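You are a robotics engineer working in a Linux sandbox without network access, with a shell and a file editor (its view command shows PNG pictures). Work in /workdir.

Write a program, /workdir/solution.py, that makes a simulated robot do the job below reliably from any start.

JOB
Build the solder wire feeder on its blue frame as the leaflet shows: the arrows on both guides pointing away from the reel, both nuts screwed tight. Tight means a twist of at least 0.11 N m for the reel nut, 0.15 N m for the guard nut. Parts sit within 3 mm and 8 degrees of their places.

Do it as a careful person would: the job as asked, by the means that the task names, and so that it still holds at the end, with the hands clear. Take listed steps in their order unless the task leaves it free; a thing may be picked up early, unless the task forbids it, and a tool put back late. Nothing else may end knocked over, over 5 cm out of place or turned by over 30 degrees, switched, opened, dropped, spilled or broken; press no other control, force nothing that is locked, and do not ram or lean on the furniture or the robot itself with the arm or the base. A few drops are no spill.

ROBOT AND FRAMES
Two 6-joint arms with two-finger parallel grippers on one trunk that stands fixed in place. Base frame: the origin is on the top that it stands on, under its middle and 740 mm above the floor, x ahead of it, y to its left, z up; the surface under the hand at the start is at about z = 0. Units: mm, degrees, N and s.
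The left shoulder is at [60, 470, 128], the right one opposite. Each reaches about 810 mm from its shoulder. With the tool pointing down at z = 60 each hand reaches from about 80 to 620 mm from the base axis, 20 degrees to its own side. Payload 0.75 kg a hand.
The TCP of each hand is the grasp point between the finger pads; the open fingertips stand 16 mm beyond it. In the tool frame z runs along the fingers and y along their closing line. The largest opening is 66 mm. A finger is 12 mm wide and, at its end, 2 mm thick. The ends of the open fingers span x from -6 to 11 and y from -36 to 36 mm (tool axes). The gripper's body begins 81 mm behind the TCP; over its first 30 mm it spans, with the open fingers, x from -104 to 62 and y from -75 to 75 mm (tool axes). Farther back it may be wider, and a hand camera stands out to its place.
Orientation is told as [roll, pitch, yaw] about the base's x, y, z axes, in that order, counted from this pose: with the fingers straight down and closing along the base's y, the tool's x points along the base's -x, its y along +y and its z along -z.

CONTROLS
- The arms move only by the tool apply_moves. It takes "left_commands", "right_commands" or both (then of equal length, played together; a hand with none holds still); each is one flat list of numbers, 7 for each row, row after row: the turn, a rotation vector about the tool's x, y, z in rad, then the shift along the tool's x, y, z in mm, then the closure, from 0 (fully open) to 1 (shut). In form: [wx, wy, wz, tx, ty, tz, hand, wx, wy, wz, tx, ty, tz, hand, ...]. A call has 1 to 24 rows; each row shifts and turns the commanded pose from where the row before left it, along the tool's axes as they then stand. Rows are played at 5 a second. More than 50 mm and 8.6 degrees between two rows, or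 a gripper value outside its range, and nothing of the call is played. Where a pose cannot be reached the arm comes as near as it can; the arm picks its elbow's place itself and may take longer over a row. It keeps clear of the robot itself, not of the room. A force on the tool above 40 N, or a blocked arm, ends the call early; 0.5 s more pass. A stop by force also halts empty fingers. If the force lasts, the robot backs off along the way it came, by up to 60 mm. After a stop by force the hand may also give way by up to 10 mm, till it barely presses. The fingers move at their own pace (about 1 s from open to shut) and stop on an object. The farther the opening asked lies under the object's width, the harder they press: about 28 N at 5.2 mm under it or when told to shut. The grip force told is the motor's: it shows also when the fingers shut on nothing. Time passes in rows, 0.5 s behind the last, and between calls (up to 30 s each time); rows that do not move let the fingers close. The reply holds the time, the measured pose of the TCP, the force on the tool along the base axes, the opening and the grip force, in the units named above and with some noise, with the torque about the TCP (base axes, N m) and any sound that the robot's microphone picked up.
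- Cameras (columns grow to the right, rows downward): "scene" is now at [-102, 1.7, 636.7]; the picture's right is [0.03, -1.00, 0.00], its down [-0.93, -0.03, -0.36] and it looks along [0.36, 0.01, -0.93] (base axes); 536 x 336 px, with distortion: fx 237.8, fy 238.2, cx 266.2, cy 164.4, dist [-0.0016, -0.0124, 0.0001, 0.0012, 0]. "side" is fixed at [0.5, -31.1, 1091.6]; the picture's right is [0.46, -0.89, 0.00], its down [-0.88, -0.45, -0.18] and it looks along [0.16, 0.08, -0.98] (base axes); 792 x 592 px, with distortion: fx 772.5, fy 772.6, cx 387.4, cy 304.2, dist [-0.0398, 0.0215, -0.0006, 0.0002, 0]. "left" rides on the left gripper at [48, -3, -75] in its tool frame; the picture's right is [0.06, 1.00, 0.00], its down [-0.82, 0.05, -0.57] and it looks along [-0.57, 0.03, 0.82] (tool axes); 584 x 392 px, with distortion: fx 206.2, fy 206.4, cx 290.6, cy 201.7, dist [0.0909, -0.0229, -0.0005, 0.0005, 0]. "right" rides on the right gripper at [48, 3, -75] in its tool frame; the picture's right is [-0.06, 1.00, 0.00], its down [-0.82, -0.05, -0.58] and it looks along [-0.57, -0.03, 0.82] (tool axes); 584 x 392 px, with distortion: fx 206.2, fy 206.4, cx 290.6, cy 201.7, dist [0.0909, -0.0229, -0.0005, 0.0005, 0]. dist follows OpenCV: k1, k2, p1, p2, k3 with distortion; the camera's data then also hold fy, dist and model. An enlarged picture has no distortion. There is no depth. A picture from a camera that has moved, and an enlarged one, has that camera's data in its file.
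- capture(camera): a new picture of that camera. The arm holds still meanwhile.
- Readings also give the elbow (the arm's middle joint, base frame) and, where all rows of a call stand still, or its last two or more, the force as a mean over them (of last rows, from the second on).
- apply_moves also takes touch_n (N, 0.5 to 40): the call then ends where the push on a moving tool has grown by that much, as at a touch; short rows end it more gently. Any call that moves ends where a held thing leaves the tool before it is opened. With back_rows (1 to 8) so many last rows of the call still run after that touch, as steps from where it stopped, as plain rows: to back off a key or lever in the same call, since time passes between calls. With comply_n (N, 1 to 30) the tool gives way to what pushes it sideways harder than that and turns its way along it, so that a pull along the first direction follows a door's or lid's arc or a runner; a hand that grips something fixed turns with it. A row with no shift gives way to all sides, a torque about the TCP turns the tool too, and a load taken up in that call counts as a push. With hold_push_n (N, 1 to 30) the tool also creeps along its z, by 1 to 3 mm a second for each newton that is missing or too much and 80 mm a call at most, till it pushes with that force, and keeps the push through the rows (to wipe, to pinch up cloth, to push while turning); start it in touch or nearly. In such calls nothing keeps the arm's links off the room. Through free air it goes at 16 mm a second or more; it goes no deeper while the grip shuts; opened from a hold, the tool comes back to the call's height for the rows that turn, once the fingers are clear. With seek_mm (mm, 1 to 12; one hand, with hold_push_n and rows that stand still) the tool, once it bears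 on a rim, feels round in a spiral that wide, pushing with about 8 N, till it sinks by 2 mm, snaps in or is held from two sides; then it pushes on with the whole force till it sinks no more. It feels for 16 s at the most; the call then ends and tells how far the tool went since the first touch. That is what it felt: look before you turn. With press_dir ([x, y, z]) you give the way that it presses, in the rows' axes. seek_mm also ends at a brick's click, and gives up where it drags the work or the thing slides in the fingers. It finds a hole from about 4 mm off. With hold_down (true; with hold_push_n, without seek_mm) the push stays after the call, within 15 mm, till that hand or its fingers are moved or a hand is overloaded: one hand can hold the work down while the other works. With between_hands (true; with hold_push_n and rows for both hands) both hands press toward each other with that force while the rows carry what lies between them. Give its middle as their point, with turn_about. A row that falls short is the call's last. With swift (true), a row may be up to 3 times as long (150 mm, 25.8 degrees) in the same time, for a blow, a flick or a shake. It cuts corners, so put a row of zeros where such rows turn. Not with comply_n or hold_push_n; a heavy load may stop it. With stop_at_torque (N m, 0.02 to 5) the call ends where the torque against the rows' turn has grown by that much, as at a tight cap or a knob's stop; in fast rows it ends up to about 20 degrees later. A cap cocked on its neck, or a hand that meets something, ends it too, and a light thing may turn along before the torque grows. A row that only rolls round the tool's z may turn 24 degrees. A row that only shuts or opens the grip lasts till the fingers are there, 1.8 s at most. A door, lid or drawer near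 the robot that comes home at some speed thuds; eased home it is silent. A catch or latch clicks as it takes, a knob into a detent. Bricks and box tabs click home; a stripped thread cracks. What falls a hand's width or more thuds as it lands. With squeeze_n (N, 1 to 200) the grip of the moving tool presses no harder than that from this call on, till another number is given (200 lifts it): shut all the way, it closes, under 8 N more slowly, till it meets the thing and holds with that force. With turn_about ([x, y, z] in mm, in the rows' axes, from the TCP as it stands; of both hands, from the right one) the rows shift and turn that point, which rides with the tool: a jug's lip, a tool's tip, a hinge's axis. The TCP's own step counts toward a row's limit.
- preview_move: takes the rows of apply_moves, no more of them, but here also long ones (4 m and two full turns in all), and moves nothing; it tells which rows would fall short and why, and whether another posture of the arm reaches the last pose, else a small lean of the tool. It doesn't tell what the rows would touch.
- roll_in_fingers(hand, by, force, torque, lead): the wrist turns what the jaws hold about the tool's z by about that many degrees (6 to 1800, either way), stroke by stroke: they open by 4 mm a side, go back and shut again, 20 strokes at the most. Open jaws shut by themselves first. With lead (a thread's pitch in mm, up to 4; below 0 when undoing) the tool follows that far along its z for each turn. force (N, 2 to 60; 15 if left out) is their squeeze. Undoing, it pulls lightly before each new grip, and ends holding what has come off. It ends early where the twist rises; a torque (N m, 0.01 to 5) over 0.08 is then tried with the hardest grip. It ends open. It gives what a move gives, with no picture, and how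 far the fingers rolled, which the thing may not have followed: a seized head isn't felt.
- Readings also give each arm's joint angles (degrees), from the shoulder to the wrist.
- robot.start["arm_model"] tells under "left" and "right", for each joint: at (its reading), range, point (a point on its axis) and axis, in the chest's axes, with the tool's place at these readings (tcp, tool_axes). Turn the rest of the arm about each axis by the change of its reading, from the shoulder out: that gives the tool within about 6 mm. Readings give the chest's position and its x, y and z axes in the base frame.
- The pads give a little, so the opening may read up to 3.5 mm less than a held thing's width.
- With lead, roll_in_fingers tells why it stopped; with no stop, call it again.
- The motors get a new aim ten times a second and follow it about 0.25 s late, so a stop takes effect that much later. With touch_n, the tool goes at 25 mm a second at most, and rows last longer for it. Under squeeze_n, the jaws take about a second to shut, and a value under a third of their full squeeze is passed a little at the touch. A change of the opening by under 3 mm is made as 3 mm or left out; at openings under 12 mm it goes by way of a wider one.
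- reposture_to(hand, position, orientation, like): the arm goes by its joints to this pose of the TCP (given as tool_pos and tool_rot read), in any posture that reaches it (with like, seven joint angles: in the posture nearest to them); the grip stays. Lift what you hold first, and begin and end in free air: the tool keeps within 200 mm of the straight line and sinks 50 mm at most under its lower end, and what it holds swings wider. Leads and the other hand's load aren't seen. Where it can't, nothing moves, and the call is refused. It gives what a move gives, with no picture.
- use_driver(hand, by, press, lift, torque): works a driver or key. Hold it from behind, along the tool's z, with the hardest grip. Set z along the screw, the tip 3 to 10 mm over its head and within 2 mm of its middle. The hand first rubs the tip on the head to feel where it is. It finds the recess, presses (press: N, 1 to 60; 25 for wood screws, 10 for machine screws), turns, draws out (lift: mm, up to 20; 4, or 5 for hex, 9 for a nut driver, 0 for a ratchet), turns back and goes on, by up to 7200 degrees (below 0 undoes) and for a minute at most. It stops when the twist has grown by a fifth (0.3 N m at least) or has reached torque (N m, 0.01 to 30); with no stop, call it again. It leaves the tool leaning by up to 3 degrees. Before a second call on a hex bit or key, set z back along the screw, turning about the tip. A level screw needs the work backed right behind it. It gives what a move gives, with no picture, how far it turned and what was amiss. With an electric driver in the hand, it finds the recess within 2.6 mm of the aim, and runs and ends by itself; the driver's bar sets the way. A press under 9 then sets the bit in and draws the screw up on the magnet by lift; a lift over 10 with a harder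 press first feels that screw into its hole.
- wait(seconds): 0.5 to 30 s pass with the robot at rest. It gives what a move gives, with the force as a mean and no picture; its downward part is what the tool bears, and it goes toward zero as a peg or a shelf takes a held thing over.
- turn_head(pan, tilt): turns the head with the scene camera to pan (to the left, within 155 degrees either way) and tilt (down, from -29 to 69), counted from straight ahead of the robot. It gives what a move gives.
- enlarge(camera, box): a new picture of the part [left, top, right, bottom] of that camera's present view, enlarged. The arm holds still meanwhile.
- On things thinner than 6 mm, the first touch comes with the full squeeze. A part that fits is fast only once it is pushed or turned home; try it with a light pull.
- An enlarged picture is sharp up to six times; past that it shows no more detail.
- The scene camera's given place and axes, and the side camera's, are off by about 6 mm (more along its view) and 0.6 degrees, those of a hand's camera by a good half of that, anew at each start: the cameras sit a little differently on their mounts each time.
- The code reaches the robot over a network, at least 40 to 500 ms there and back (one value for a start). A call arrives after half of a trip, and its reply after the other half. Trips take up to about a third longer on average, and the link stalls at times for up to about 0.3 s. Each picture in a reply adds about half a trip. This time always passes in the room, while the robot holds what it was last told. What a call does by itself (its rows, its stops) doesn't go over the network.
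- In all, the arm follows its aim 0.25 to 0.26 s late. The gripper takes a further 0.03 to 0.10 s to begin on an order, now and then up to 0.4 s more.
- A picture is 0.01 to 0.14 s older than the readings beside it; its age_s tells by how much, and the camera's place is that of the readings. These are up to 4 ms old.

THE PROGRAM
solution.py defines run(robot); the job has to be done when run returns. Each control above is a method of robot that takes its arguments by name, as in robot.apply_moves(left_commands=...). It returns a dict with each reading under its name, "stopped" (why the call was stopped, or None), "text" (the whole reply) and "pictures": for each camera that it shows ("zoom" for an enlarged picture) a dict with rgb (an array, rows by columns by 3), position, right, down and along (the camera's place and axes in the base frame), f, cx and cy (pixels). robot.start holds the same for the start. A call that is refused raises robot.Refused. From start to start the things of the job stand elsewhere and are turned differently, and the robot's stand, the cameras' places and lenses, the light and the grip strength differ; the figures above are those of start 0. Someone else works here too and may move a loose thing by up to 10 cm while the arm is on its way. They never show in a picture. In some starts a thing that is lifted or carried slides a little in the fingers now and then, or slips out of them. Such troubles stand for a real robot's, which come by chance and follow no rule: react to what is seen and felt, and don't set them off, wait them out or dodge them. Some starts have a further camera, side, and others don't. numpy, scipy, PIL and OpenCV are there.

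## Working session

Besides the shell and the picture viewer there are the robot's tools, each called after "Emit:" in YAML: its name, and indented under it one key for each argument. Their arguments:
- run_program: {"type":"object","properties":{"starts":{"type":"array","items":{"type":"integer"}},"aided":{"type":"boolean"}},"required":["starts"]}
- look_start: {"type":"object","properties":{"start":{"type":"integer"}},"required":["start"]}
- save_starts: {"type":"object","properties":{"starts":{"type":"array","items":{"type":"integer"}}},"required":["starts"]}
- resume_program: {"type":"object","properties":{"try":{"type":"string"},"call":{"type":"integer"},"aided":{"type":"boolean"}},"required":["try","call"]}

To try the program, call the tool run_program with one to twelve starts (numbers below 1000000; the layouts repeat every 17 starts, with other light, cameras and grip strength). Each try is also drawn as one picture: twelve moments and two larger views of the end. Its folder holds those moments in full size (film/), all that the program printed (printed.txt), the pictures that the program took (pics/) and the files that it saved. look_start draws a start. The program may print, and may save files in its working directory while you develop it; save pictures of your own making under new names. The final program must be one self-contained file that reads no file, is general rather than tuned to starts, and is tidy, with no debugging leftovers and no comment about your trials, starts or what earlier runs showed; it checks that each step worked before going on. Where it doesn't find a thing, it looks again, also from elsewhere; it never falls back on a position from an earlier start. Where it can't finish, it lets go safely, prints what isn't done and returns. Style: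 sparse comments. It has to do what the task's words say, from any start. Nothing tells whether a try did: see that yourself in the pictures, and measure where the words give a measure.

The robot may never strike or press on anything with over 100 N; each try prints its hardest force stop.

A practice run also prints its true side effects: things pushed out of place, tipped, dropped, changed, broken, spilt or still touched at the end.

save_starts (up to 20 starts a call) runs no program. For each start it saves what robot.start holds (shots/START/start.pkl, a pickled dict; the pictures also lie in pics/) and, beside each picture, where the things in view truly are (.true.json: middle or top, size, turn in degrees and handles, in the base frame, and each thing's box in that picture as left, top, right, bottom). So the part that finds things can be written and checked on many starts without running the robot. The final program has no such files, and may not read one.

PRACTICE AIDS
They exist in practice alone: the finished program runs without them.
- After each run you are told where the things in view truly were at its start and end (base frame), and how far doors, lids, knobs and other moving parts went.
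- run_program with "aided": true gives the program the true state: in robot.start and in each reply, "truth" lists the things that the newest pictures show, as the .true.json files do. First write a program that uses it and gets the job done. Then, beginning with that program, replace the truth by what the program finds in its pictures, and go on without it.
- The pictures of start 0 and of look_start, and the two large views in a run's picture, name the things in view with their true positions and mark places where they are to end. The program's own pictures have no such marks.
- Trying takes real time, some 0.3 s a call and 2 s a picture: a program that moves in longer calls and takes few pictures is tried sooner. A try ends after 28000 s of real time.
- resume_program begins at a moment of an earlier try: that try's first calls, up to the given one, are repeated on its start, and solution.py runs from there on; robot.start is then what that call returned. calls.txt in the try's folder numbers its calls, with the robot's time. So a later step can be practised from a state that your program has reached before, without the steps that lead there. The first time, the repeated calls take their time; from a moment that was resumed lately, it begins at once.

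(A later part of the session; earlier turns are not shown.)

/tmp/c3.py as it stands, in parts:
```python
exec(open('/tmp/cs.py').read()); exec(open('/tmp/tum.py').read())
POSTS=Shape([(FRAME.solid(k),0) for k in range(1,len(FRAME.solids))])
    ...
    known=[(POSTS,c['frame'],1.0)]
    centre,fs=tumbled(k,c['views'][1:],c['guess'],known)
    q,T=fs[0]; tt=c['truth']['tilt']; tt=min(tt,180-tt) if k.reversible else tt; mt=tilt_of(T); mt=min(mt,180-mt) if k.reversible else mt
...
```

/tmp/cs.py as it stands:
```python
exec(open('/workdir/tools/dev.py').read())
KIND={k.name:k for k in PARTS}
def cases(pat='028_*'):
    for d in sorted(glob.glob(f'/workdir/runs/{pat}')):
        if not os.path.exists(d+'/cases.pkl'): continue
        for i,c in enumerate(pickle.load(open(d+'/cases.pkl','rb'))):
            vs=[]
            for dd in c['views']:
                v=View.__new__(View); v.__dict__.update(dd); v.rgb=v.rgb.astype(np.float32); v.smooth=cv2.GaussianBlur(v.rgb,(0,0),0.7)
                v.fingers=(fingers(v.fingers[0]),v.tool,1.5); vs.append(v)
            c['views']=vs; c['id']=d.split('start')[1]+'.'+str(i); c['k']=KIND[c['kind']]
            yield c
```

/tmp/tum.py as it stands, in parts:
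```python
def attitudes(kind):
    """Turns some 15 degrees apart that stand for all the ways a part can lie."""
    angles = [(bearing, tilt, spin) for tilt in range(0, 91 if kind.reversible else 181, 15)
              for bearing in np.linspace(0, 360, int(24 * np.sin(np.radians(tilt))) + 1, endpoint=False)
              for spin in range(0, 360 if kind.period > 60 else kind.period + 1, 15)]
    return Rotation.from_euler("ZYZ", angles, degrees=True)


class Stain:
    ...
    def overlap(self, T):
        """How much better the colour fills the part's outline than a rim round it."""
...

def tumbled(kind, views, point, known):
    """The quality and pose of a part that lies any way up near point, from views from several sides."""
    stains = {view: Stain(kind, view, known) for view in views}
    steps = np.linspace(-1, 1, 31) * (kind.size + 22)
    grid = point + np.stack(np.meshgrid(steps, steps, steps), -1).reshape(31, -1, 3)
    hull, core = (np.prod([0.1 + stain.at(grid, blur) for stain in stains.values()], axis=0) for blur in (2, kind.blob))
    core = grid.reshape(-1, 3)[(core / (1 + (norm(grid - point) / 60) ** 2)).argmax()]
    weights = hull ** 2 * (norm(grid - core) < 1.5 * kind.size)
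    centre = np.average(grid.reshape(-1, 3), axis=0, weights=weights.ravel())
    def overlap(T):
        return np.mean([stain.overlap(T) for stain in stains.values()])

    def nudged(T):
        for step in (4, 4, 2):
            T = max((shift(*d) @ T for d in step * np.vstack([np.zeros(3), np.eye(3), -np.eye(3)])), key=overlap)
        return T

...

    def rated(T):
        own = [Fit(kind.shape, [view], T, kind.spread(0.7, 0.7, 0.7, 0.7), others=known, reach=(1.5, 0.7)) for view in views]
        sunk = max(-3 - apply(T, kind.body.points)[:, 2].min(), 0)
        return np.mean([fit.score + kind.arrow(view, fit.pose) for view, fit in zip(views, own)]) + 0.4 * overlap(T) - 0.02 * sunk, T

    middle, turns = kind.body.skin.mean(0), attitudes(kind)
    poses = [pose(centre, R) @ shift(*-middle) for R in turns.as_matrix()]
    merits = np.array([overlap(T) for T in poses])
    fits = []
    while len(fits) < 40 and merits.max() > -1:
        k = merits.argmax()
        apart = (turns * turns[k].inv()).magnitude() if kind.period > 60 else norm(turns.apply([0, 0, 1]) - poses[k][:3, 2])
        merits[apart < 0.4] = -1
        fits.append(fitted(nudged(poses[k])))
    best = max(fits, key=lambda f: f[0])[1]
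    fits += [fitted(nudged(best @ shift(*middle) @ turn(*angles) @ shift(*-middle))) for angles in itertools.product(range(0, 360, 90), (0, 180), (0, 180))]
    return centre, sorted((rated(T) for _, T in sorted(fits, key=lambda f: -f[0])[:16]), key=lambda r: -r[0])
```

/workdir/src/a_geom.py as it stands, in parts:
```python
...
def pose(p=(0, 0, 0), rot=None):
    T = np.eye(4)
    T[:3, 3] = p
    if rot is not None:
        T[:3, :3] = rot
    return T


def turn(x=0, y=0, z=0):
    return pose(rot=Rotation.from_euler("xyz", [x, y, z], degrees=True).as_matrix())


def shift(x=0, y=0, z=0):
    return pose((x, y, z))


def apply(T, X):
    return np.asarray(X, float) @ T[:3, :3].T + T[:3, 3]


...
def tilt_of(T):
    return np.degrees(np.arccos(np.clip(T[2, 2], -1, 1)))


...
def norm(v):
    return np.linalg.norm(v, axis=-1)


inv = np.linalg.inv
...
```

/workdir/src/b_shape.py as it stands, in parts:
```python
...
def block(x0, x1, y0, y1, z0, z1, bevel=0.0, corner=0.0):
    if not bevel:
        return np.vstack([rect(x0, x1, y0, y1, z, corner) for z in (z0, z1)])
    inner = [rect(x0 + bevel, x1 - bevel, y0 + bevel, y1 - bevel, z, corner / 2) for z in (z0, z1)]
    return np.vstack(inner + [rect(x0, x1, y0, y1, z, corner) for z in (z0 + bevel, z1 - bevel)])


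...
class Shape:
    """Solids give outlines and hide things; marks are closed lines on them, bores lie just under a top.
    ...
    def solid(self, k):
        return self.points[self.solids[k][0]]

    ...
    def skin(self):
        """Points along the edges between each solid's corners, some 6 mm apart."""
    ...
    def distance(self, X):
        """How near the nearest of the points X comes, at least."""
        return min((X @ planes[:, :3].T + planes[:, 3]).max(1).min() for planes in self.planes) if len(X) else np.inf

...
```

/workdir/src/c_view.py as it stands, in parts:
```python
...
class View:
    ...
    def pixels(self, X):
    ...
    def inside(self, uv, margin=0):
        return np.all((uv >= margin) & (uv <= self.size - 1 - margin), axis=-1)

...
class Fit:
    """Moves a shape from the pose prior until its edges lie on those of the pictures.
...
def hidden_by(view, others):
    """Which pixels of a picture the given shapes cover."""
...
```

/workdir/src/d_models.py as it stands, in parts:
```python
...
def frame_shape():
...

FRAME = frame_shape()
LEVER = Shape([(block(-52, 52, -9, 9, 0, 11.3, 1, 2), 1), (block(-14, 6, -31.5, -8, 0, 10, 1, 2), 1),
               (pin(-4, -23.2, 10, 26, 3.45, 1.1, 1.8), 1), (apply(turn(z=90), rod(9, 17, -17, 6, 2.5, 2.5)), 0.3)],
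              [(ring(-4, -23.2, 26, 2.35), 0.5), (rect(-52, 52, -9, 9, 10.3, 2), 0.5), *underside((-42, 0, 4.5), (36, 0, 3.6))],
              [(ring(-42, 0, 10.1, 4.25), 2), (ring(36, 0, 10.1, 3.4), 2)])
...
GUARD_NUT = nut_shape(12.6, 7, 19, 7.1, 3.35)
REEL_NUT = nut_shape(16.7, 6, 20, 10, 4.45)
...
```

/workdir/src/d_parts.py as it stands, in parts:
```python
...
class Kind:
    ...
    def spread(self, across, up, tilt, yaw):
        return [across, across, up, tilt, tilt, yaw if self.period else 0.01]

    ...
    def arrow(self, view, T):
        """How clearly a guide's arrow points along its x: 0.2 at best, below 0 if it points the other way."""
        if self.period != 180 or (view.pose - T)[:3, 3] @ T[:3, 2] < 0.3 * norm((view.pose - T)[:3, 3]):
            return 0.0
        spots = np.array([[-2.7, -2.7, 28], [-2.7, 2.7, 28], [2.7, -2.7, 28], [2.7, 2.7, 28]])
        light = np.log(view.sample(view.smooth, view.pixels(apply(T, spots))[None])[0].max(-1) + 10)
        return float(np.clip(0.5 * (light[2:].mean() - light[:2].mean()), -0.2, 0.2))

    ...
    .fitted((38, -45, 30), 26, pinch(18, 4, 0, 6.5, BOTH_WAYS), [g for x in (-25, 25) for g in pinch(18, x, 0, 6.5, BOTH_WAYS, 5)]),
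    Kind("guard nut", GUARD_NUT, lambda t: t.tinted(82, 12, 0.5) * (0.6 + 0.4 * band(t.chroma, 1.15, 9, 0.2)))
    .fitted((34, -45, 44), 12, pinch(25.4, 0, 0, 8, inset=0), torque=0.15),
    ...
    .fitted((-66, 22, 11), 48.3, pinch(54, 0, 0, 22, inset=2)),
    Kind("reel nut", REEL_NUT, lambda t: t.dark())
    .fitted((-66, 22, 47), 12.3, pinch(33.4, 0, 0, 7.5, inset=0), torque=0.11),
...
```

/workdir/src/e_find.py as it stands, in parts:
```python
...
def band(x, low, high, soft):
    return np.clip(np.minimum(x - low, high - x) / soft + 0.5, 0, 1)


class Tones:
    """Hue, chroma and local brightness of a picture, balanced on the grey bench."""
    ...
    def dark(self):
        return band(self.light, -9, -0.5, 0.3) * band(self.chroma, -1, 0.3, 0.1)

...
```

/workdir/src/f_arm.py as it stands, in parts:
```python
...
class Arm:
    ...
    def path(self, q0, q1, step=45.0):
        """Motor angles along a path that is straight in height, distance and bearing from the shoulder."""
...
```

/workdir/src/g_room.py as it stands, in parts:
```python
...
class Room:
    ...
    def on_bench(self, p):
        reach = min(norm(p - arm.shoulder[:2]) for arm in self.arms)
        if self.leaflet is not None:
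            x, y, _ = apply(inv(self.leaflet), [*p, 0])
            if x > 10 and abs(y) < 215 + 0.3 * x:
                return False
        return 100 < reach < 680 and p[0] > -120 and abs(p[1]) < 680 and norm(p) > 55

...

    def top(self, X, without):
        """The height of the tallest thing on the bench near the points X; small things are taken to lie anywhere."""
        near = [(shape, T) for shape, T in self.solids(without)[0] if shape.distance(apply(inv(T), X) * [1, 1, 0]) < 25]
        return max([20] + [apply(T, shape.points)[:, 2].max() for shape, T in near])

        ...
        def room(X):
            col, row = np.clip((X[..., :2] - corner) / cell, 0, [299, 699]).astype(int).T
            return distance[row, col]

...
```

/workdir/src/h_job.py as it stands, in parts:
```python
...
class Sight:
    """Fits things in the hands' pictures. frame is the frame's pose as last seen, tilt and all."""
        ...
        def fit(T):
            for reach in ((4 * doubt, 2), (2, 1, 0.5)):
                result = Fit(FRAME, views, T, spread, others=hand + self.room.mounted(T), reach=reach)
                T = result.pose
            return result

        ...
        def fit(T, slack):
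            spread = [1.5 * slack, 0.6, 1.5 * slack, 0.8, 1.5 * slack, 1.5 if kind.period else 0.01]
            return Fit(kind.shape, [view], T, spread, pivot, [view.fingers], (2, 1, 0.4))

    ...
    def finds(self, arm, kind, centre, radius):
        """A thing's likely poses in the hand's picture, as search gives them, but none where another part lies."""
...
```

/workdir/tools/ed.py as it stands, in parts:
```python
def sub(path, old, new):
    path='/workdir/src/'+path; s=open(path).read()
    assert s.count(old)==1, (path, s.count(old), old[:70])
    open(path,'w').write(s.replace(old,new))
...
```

View /tmp/m.png

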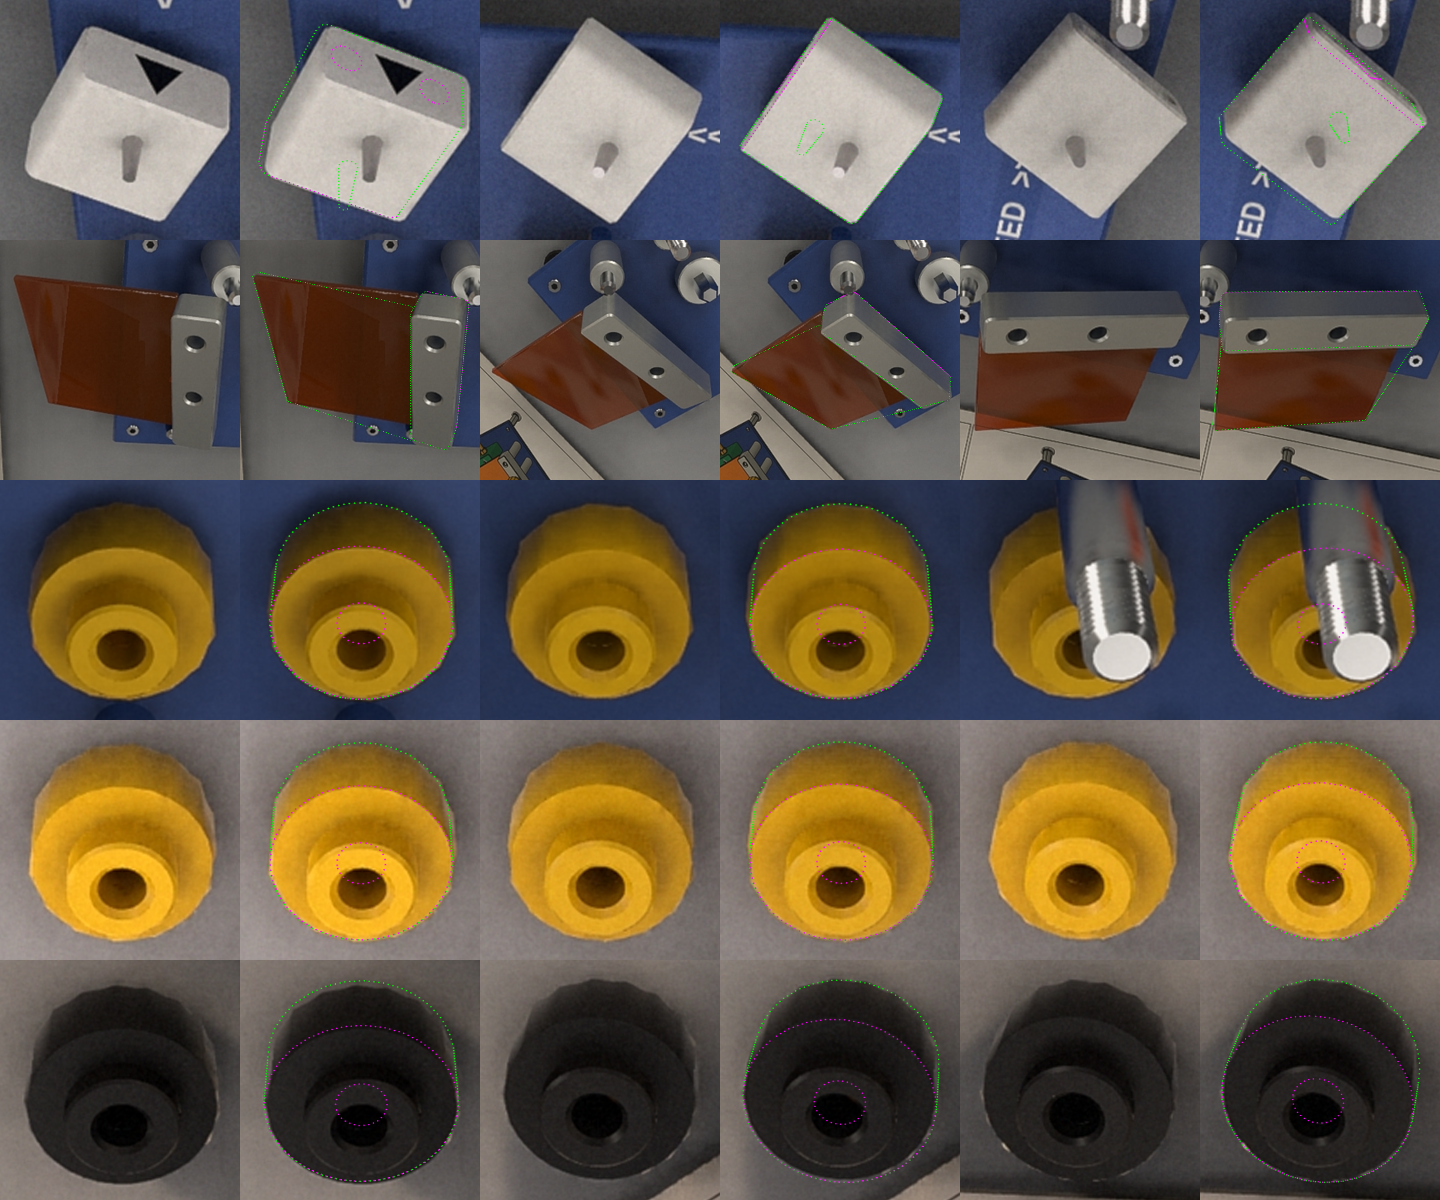

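```bash
cd /workdir; python3 - <<'EOF'
import sys; sys.path.insert(0,'/workdir/tools')
from ed import *
sub('d_parts.py','''band(t.chroma, 1.15, 9, 0.2)))''','''band(t.chroma, 1.15, 9, 0.2)), 0,
         [GUARD_NUT.solid(0)], (0, 1))''')
sub('d_parts.py','''lambda t: t.dark())''','''lambda t: t.dark(), 0, [REEL_NUT.solid(0)], (0, 1))''')
sub('d_models.py','''FRAME = frame_shape()
''','''FRAME = frame_shape()
POSTS = Shape([(FRAME.solid(k), 0) for k in range(1, len(FRAME.solids))])
SLAB = Shape([(block(-102, 102, -58, 58, -16, 0), 0)])
''')
sub('g_room.py','''    def top(self, X, without):''','''    def headroom(self, X):
        """How far the lowest of the points X lies over the bench or the frame's plate."""
        return min(X[:, 2].min(), SLAB.distance(apply(inv(self.frame), X)))

    def top(self, X, without):''')
s=open('/tmp/tum.py').read()
s=s.replace('def tumbled(kind, views, point, known):','def tumbled(kind, views, point, known, headroom):')
s=s.replace('''kind.spread(0.7, 0.7, 0.7, 0.7), others=known, reach=(1.5, 0.7)) for view in views]
        sunk = max(-3 - apply(T, kind.body.points)[:, 2].min(), 0)
        return np.mean([fit.score + kind.arrow(view, fit.pose) for view, fit in zip(views, own)]) + 0.4 * overlap(T) - 0.02 * sunk, T
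''','''kind.spread(1, 1, 0.7, 0.7), others=known, reach=(3, 1.5, 0.7)) for view in views]
        edges = np.mean([fit.score + 1.5 * kind.arrow(view, fit.pose) for view, fit in zip(views, own)])
        return edges + 0.4 * overlap(T) + 0.05 * min(headroom(apply(T, kind.body.skin)) + 2, 0), T
''')
open('/tmp/tum.py','w').write(s)
s=open('/tmp/c3.py').read()
s=s.replace("c['guess'],known)","c['guess'],known,room.headroom)").replace("    known=[","    room=Room(None,[]); room.frame=c['frame']\n    known=[")
open('/tmp/c3.py','w').write(s)
EOF
cat > /tmp/c5.py <<'EOF'
exec(open('/tmp/cs.py').read())
for c in cases():
    if c['id'] in ('1.3','2.0','11.2'):
        for v in c['views'][1:]:
            t=Tones(v,hidden_by(v,[v.fingers])); m=(t.chroma>0.2)&(np.abs(t.hue-10)<65)
            H,_,_=np.histogram2d(t.hue[m],t.chroma[m],[np.arange(-50,80,10),[0.2,.4,.6,.8,1,1.2,3]])
            print(c['id'],' '.join(f'{h}:{int(x/100)}' for h,x in zip(range(-45,80,10),H.sum(1))),'|',(H.sum(0)/100).astype(int))
EOF
python3 /tmp/c5.py; export OMP_NUM_THREADS=1; python3 /tmp/c3.py 0 2.1 4.3 6.2 2.0 14.2 11.5 1.3 5.0 | sed 's/centre err.*\]//'
```

```text
1.3 -45:6 -35:4 -25:1 -15:1 -5:1 5:1 15:1 25:3 35:9 45:5 55:42 65:2 | [14 58  7  1  0  0]
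1.3 -45:0 -35:1 -25:1 -15:7 -5:31 5:20 15:9 25:44 35:16 45:9 55:26 65:3 | [31 98 33  6  2  0]
1.3 -45:0 -35:0 -25:0 -15:0 -5:0 5:0 15:2 25:7 35:123 45:105 55:15 65:4 | [ 8 10 80 87 62 12]
11.2 -45:0 -35:0 -25:0 -15:0 -5:0 5:0 15:0 25:3 35:4 45:9 55:125 65:68 | [ 5  4 38 96 54 12]
11.2 -45:0 -35:0 -25:0 -15:0 -5:0 5:0 15:0 25:3 35:9 45:41 55:196 65:4 | [ 11   8 180  56   0   0]
11.2 -45:0 -35:0 -25:0 -15:0 -5:0 5:0 15:0 25:3 35:5 45:21 55:226 65:1 | [  7   7 106 138   0   0]
2.0 -45:0 -35:0 -25:0 -15:0 -5:0 5:0 15:2 25:16 35:67 45:112 55:35 65:0 | [10 14 58 66 72 12]
2.0 -45:0 -35:0 -25:0 -15:0 -5:0 5:0 15:1 25:23 35:87 45:20 55:26 65:5 | [ 9 60 50 31  8  5]
2.0 -45:0 -35:0 -25:0 -15:0 -5:0 5:0 15:2 25:15 35:101 45:24 55:25 65:6 | [12 52 45 39 17 10]
1.3 roller guard q 0.04 next -0.05 tilt 136/49 BAD low -3.0  7s
11.5 guard nut q 0.80 next 0.76 tilt 149/148  low 32.5  5s
14.2 inlet guide q 1.06 next 1.04 tilt 104/77 BAD low 33.5  7s
2.0 roller guard q 0.74 next 0.73 tilt 20/21  low 24.3  7s
2.1 guard nut q 0.85 next 0.73 tilt 178/180  low 31.8  6s
4.3 guard nut q 0.85 next 0.67 tilt 178/180  low -0.1  6s
5.0 guard nut q 0.70 next 0.52 tilt 90/90  low 0.5  6s
6.2 reel nut q 0.75 next 0.65 tilt 176/180  low -0.4  6s
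```

```bash
cd /workdir; cat > /tmp/c6.py <<'EOF'
exec(open('/tmp/cs.py').read()); exec(open('/tmp/tum.py').read())
for c in cases():
    if c['id']==sys.argv[1]:
        k=c['k']; room=Room(None,[]); room.frame=c['frame']; known=[(POSTS,c['frame'],1.0)]; vs=c['views'][1:]
        centre,fs=tumbled(k,vs,c['guess'],known,room.headroom)
        for q,T in fs[:10]:
            own=[Fit(k.shape,[v],T,k.spread(1,1,.7,.7),others=known,reach=(3,1.5,.7)) for v in vs]
            print(f'{q:.2f} tilt {tilt_of(T):.0f}',T[:3,0].round(1),T[:3,2].round(1),apply(T,[0,0,14]).round(),[round(f.score,2) for f in own],[round(k.arrow(v,f.pose),2) for v,f in zip(vs,own)],[norm((f.pose-T)[:3,3]).round(1) for f in own], round(room.headroom(apply(T,k.body.skin)),1))
EOF
python3 /tmp/c6.py 14.2 | sed 's/np.float64//g'
```

```text
1.06 tilt 104 [-0.2  0.1  1. ] [-0.9  0.3 -0.2] [179.  11.  44.] [0.65, 0.83, 0.64] [0.0, 0.0, 0.0] [(1.9), (0.7), (1.4)] 1.8
1.06 tilt 103 [-0.2  0.1  1. ] [-0.9  0.3 -0.2] [179.  11.  44.] [0.66, 0.83, 0.64] [0.0, 0.0, 0.0] [(1.9), (0.7), (1.4)] 1.8
1.06 tilt 103 [-0.2  0.1  1. ] [-0.9  0.3 -0.2] [179.  11.  44.] [0.65, 0.83, 0.64] [0.0, 0.0, 0.0] [(2.0), (0.7), (1.4)] 1.7
1.06 tilt 103 [-0.2  0.1  1. ] [-0.9  0.3 -0.2] [179.  11.  44.] [0.65, 0.83, 0.64] [0.0, 0.0, 0.0] [(1.9), (0.6), (1.4)] 1.8
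1.06 tilt 103 [-0.2  0.1  1. ] [-0.9  0.3 -0.2] [179.  11.  44.] [0.65, 0.83, 0.64] [0.0, 0.0, 0.0] [(1.9), (0.6), (1.4)] 1.8
1.05 tilt 103 [-0.2  0.1  1. ] [-0.9  0.3 -0.2] [179.  11.  44.] [0.65, 0.82, 0.64] [0.0, 0.0, 0.0] [(2.0), (0.7), (1.4)] 1.7
1.04 tilt 103 [ 0.2 -0.1 -1. ] [-0.9  0.3 -0.2] [179.  11.  44.] [0.64, 0.81, 0.62] [0.0, 0.0, 0.0] [(1.9), (0.7), (1.4)] 1.8
1.04 tilt 103 [ 0.2 -0.1 -1. ] [-0.9  0.3 -0.2] [179.  11.  44.] [0.64, 0.81, 0.62] [0.0, 0.0, 0.0] [(1.9), (0.7), (1.4)] 1.8
1.04 tilt 104 [ 0.2 -0.1 -1. ] [-0.9  0.3 -0.2] [179.  11.  44.] [0.64, 0.81, 0.62] [0.0, 0.0, 0.0] [(1.9), (0.7), (1.4)] 1.7
0.91 tilt 78 [ 0.2 -0.1 -1. ] [ 0.9 -0.3  0.2] [179.  11.  44.] [0.6, 0.79, 0.61] [-0.2, 0.0, 0.0] [(1.6), (0.2), (1.4)] 2.0
```

```bash
cd /workdir; python3 - <<'EOF'
s=open('/tmp/tum.py').read()
a=s.index('    def nudged(T):')
s=s[:a]+'''    def rated(T):
        for step in (4, 4, 2):
            T = max((shift(*d) @ T for d in step * np.vstack([np.zeros(3), np.eye(3), -np.eye(3)])), key=overlap)
        for reach in ((5, 2.5), (2.5, 1.2)):
            T = Fit(kind.shape, views, T, kind.spread(4, 4, 8, 8), T @ shift(*middle), known, reach, lambda view: stains[view].key).pose
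        own = [Fit(kind.shape, [view], T, kind.spread(1, 1, 0.7, 0.7), others=known, reach=(3, 1.5, 0.7)) for view in views]
        edges = np.mean([fit.score + 1.5 * kind.arrow(view, fit.pose) for view, fit in zip(views, own)])
        return edges + 0.4 * overlap(T) + 0.05 * min(headroom(apply(T, kind.body.skin)) + 2, 0), T

    middle, turns = kind.body.skin.mean(0), attitudes(kind)
    poses = [pose(centre, R) @ shift(*-middle) for R in turns.as_matrix()]
    merits = np.array([overlap(T) for T in poses])
    fits = []
    while len(fits) < 30 and merits.max() > -1:
        k = merits.argmax()
        apart = (turns * turns[k].inv()).magnitude() if kind.period > 60 else norm(turns.apply([0, 0, 1]) - poses[k][:3, 2])
        merits[apart < 0.4] = -1
        fits.append(rated(poses[k]))
    best = max(fits, key=lambda f: f[0])[1] @ shift(*middle)
    fits += [rated(best @ turn(*angles) @ shift(*-middle)) for angles in itertools.product(range(0, 360, 90), (0, 180), (0, 180))]
    return centre, sorted(fits, key=lambda r: -r[0])
'''
open('/tmp/tum.py','w').write(s)
EOF
export OMP_NUM_THREADS=1; python3 /tmp/c3.py 0 > /tmp/a.txt 2>&1 & python3 /tmp/c3.py 1 > /tmp/b.txt 2>&1; wait; cat /tmp/a.txt /tmp/b.txt | sort -k2,3 | sed 's/centre err.*\]//' | awk '{printf "%s%s", $0, (NR%2? " || ":"\n")}'
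```

```text
1.0 cork brake disc q 1.11 next 0.36 tilt 0/0  low 33.2  5s || 13.1 cork brake disc q 1.02 next 0.48 tilt 0/0  low 1.5  5s
14.0 cork brake disc q 1.00 next 0.61 tilt 1/0  low 4.3  6s || 6.0 cork brake disc q 1.02 next 0.52 tilt 2/0  low 1.8  7s
8.3 cork brake disc q 1.06 next 0.66 tilt 1/2  low 43.4  7s || 10.2 drive roller q 0.96 next 0.54 tilt 0/0  low -0.8  6s
13.2 drive roller q 0.97 next 0.58 tilt 26/25  low 32.3  6s || 4.1 drive roller q 1.04 next 0.67 tilt 0/0  low 0.2  6s
5.2 drive roller q 0.94 next 0.58 tilt 0/0  low -0.3  7s || 7.0 drive roller q 1.07 next 0.60 tilt 89/90  low -0.4  6s
8.0 drive roller q 1.00 next 0.66 tilt 0/0  low 0.7  7s || 1.2 guard nut q 0.90 next 0.52 tilt 90/90  low 32.8  5s
11.5 guard nut q 0.80 next 0.76 tilt 149/148  low 32.5  5s || 14.1 guard nut q 1.01 next 0.67 tilt 90/90  low 32.6  6s
2.1 guard nut q 0.85 next 0.73 tilt 178/180  low 31.8  6s || 4.3 guard nut q 0.85 next 0.67 tilt 178/180  low -0.1  7s
5.0 guard nut q 0.70 next 0.52 tilt 90/90  low 0.5  7s || 7.1 guard nut q 0.91 next 0.56 tilt 92/90  low 0.4  7s
10.0 inlet guide q 1.51 next 0.90 tilt 0/0  low 32.5  7s || 11.0 inlet guide q 1.13 next 0.90 tilt 67/65  low 32.5  7s
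13.0 inlet guide q 1.13 next 0.88 tilt 90/90  low 0.8  7s || 14.2 inlet guide q 1.23 next 1.06 tilt 77/77  low 33.6  7s
6.1 inlet guide q 1.08 next 0.88 tilt 91/90  low -0.4  9s || 1.1 outlet guide q 1.16 next 0.91 tilt 93/90  low 0.4  7s
11.3 outlet guide q 1.30 next 0.79 tilt 90/90  low 31.6  7s || 14.4 outlet guide q 1.17 next 0.79 tilt 69/69  low 32.2  7s
2.2 outlet guide q 1.29 next 0.74 tilt 0/0  low 32.7  8s || 5.1 outlet guide q 1.23 next 0.67 tilt 0/0  low 31.9  8s
7.3 outlet guide q 1.28 next 0.73 tilt 2/0  low -0.2  9s || 10.3 pinch lever q 1.02 next 0.80 tilt 3/4  low 42.4  8s
2.4 pinch lever q 1.04 next 0.81 tilt 25/24  low 0.4  8s || 4.2 pinch lever q 1.00 next 0.73 tilt 1/0  low -0.8  8s
8.2 pinch lever q 1.05 next 0.87 tilt 0/0  low 31.1  10s || 1.4 pinch roller q 1.07 next 0.50 tilt 0/0  low 0.9  5s
10.1 pinch roller q 1.07 next 0.49 tilt 90/90  low 32.6  5s || 11.4 pinch roller q 1.02 next 0.48 tilt 0/0  low 32.3  5s
2.3 pinch roller q 0.99 next 0.57 tilt 90/90  low -0.0  5s || 5.3 pinch roller q 1.00 next 0.57 tilt 90/90  low 32.0  5s
7.2 pinch roller q 1.15 next 0.56 tilt 90/90  low 0.7  6s || 8.4 pinch roller q 1.08 next 0.36 tilt 1/0  low 0.4  7s
14.3 reel nut q 1.01 next 0.62 tilt 39/40  low 1.5  6s || 6.2 reel nut q 0.75 next 0.64 tilt 176/180  low -0.4  8s
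8.1 reel nut q 1.01 next 0.69 tilt 11/11  low 32.2  8s || 1.3 roller guard q 0.05 next 0.03 tilt 135/49 BAD low 2.2  7s
11.2 roller guard q 1.01 next 0.85 tilt 1/0  low -0.9  7s || 2.0 roller guard q 0.92 next 0.73 tilt 22/21  low 21.6  8s
11.1 wire reel q 0.16 next 0.11 tilt 85/90  low 8.2  5s || 3.0 wire reel q 1.05 next 0.42 tilt 0/0  low -0.5  6s
4.0 wire reel q 1.08 next 0.38 tilt 0/0  low 0.5  7s || 5.4 wire reel q 1.07 next 0.39 tilt 0/0  low 1.3  8s
```

```bash
cd /workdir; cat > /tmp/c7.py <<'EOF'
exec(open('/tmp/cs.py').read()); exec(open('/tmp/tum.py').read())
def LOG(*a): pass
class A:
    def __init__(s,y): s.shoulder=np.array([60.,y,128])
for i,c in enumerate(cases()):
    if i%2!=int(sys.argv[1]): continue
    k=c['k']; room=Room(None,[A(470),A(-470)]); room.frame=c['frame']; room.leaflet=c['leaflet']; room.loose={KIND[n]:T for n,T in c['loose'].items() if n!=k.name}
    a=A(0); a.look=lambda: c['views'][0]; s=Sight(room); tr=np.array(c['truth']['centre'])
    fs=s.finds(a,k,c['point']*[1,1,0],190); pts=[]
    for q,T in fs:
        p=apply(T,k.body.skin.mean(0))
        if room.on_bench(p[:2]) and all(norm(p-o)>k.size+10 for _,o in pts): pts.append((q,p))
    v=c['views'][0]
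    print(c['id'],k.name,c['truth']['tilt'],'z',tr[2],'away',round(norm((tr-c['point'])[:2])),'vis',v.inside(v.pixels(tr)),[(round(float(q),2),round(norm(p-tr))) for q,p in pts[:4]],flush=True)
EOF
export OMP_NUM_THREADS=1; python3 /tmp/c7.py 0 > /tmp/a.txt 2>&1 & python3 /tmp/c7.py 1 > /tmp/b.txt 2>&1; wait; cat /tmp/a.txt /tmp/b.txt | sort -k2,3
```

```text
1.0 cork brake disc 0 z 38.0 away 21 vis True [(1.2, 4), (0.41, 165)]
13.1 cork brake disc 180 z 6.0 away 98 vis True [(1.01, 4)]
14.0 cork brake disc 180 z 6.0 away 59 vis True [(1.03, 6)]
6.0 cork brake disc 0 z 6.0 away 20 vis True [(1.12, 8)]
8.3 cork brake disc 2 z 48.0 away 8 vis True [(0.93, 8)]
10.2 drive roller 0 z 8.0 away 117 vis True [(0.8, 15)]
13.2 drive roller 155 z 45.0 away 3 vis True [(0.94, 26), (0.45, 172)]
4.1 drive roller 0 z 8.0 away 12 vis True [(1.11, 5)]
5.2 drive roller 180 z 8.0 away 70 vis True [(0.88, 5)]
7.0 drive roller 90 z 13.0 away 511 vis True []
8.0 drive roller 180 z 8.0 away 140 vis False []
1.2 guard nut 90 z 45.0 away 18 vis True [(0.67, 39)]
11.5 guard nut 148 z 47.0 away 51 vis True [(0.78, 32)]
14.1 guard nut 90 z 45.0 away 32 vis True [(0.72, 38), (0.48, 156)]
2.1 guard nut 180 z 42.0 away 34 vis True [(1.08, 14)]
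4.3 guard nut 180 z 10.0 away 68 vis False [(0.46, 185), (0.44, 154)]
5.0 guard nut 90 z 13.0 away 150 vis True []
7.1 guard nut 90 z 13.0 away 250 vis False []
10.0 inlet guide 0 z 46.0 away 4 vis True [(1.35, 6), (0.62, 37), (0.47, 56), (0.23, 94)]
11.0 inlet guide 65 z 52.0 away 16 vis True [(0.75, 42), (0.56, 71), (0.47, 62), (0.45, 38)]
13.0 inlet guide 90 z 12.0 away 176 vis False [(0.76, 305), (0.61, 264), (0.46, 281)]
14.2 inlet guide 77 z 46.0 away 39 vis True [(0.66, 32), (0.61, 71), (0.57, 86), (0.55, 135)]
6.1 inlet guide 90 z 15.0 away 189 vis True [(0.52, 147), (0.31, 99), (0.12, 260)]
1.1 outlet guide 90 z 18.0 away 130 vis False []
11.3 outlet guide 90 z 47.0 away 116 vis False []
14.4 outlet guide 69 z 51.0 away 11 vis True [(0.63, 31)]
2.2 outlet guide 0 z 46.0 away 8 vis True [(1.25, 13)]
5.1 outlet guide 0 z 46.0 away 2 vis True [(1.12, 9), (0.44, 36)]
7.3 outlet guide 0 z 14.0 away 11 vis True [(1.26, 9)]
10.3 pinch lever 4 z 57.0 away 7 vis True [(1.03, 12)]
2.4 pinch lever 24 z 33.0 away 45 vis True [(0.8, 22), (0.2, 116)]
4.2 pinch lever 0 z 13.0 away 52 vis True [(1.09, 11), (0.24, 140)]
8.2 pinch lever 0 z 45.0 away 33 vis True [(1.03, 15)]
1.4 pinch roller 180 z 8.0 away 151 vis True [(0.0, 3)]
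10.1 pinch roller 90 z 45.0 away 35 vis True [(0.49, 38)]
11.4 pinch roller 180 z 40.0 away 13 vis True [(0.8, 21)]
2.3 pinch roller 90 z 13.0 away 83 vis True [(0.55, 8)]
5.3 pinch roller 90 z 45.0 away 50 vis True [(0.45, 41)]
7.2 pinch roller 90 z 13.0 away 36 vis True [(0.59, 11)]
8.4 pinch roller 180 z 8.0 away 119 vis True [(1.0, 8)]
14.3 reel nut 40 z 14.0 away 4 vis True [(1.03, 3), (0.31, 149), (0.27, 129), (0.23, 186)]
6.2 reel nut 180 z 10.0 away 78 vis False [(0.25, 176), (0.18, 155)]
8.1 reel nut 11 z 44.0 away 8 vis True [(1.01, 8)]
1.3 roller guard 49 z 65.0 away 34 vis True [(0.45, 94)]
11.2 roller guard 0 z 7.0 away 79 vis False [(0.55, 12)]
2.0 roller guard 21 z 49.0 away 38 vis False [(0.5, 46)]
11.1 wire reel 90 z 27.0 away 14 vis True []
3.0 wire reel 180 z 18.0 away 195 vis False []
4.0 wire reel 0 z 18.0 away 43 vis True [(1.07, 3)]
5.4 wire reel 180 z 18.0 away 79 vis True [(1.07, 3)]
```

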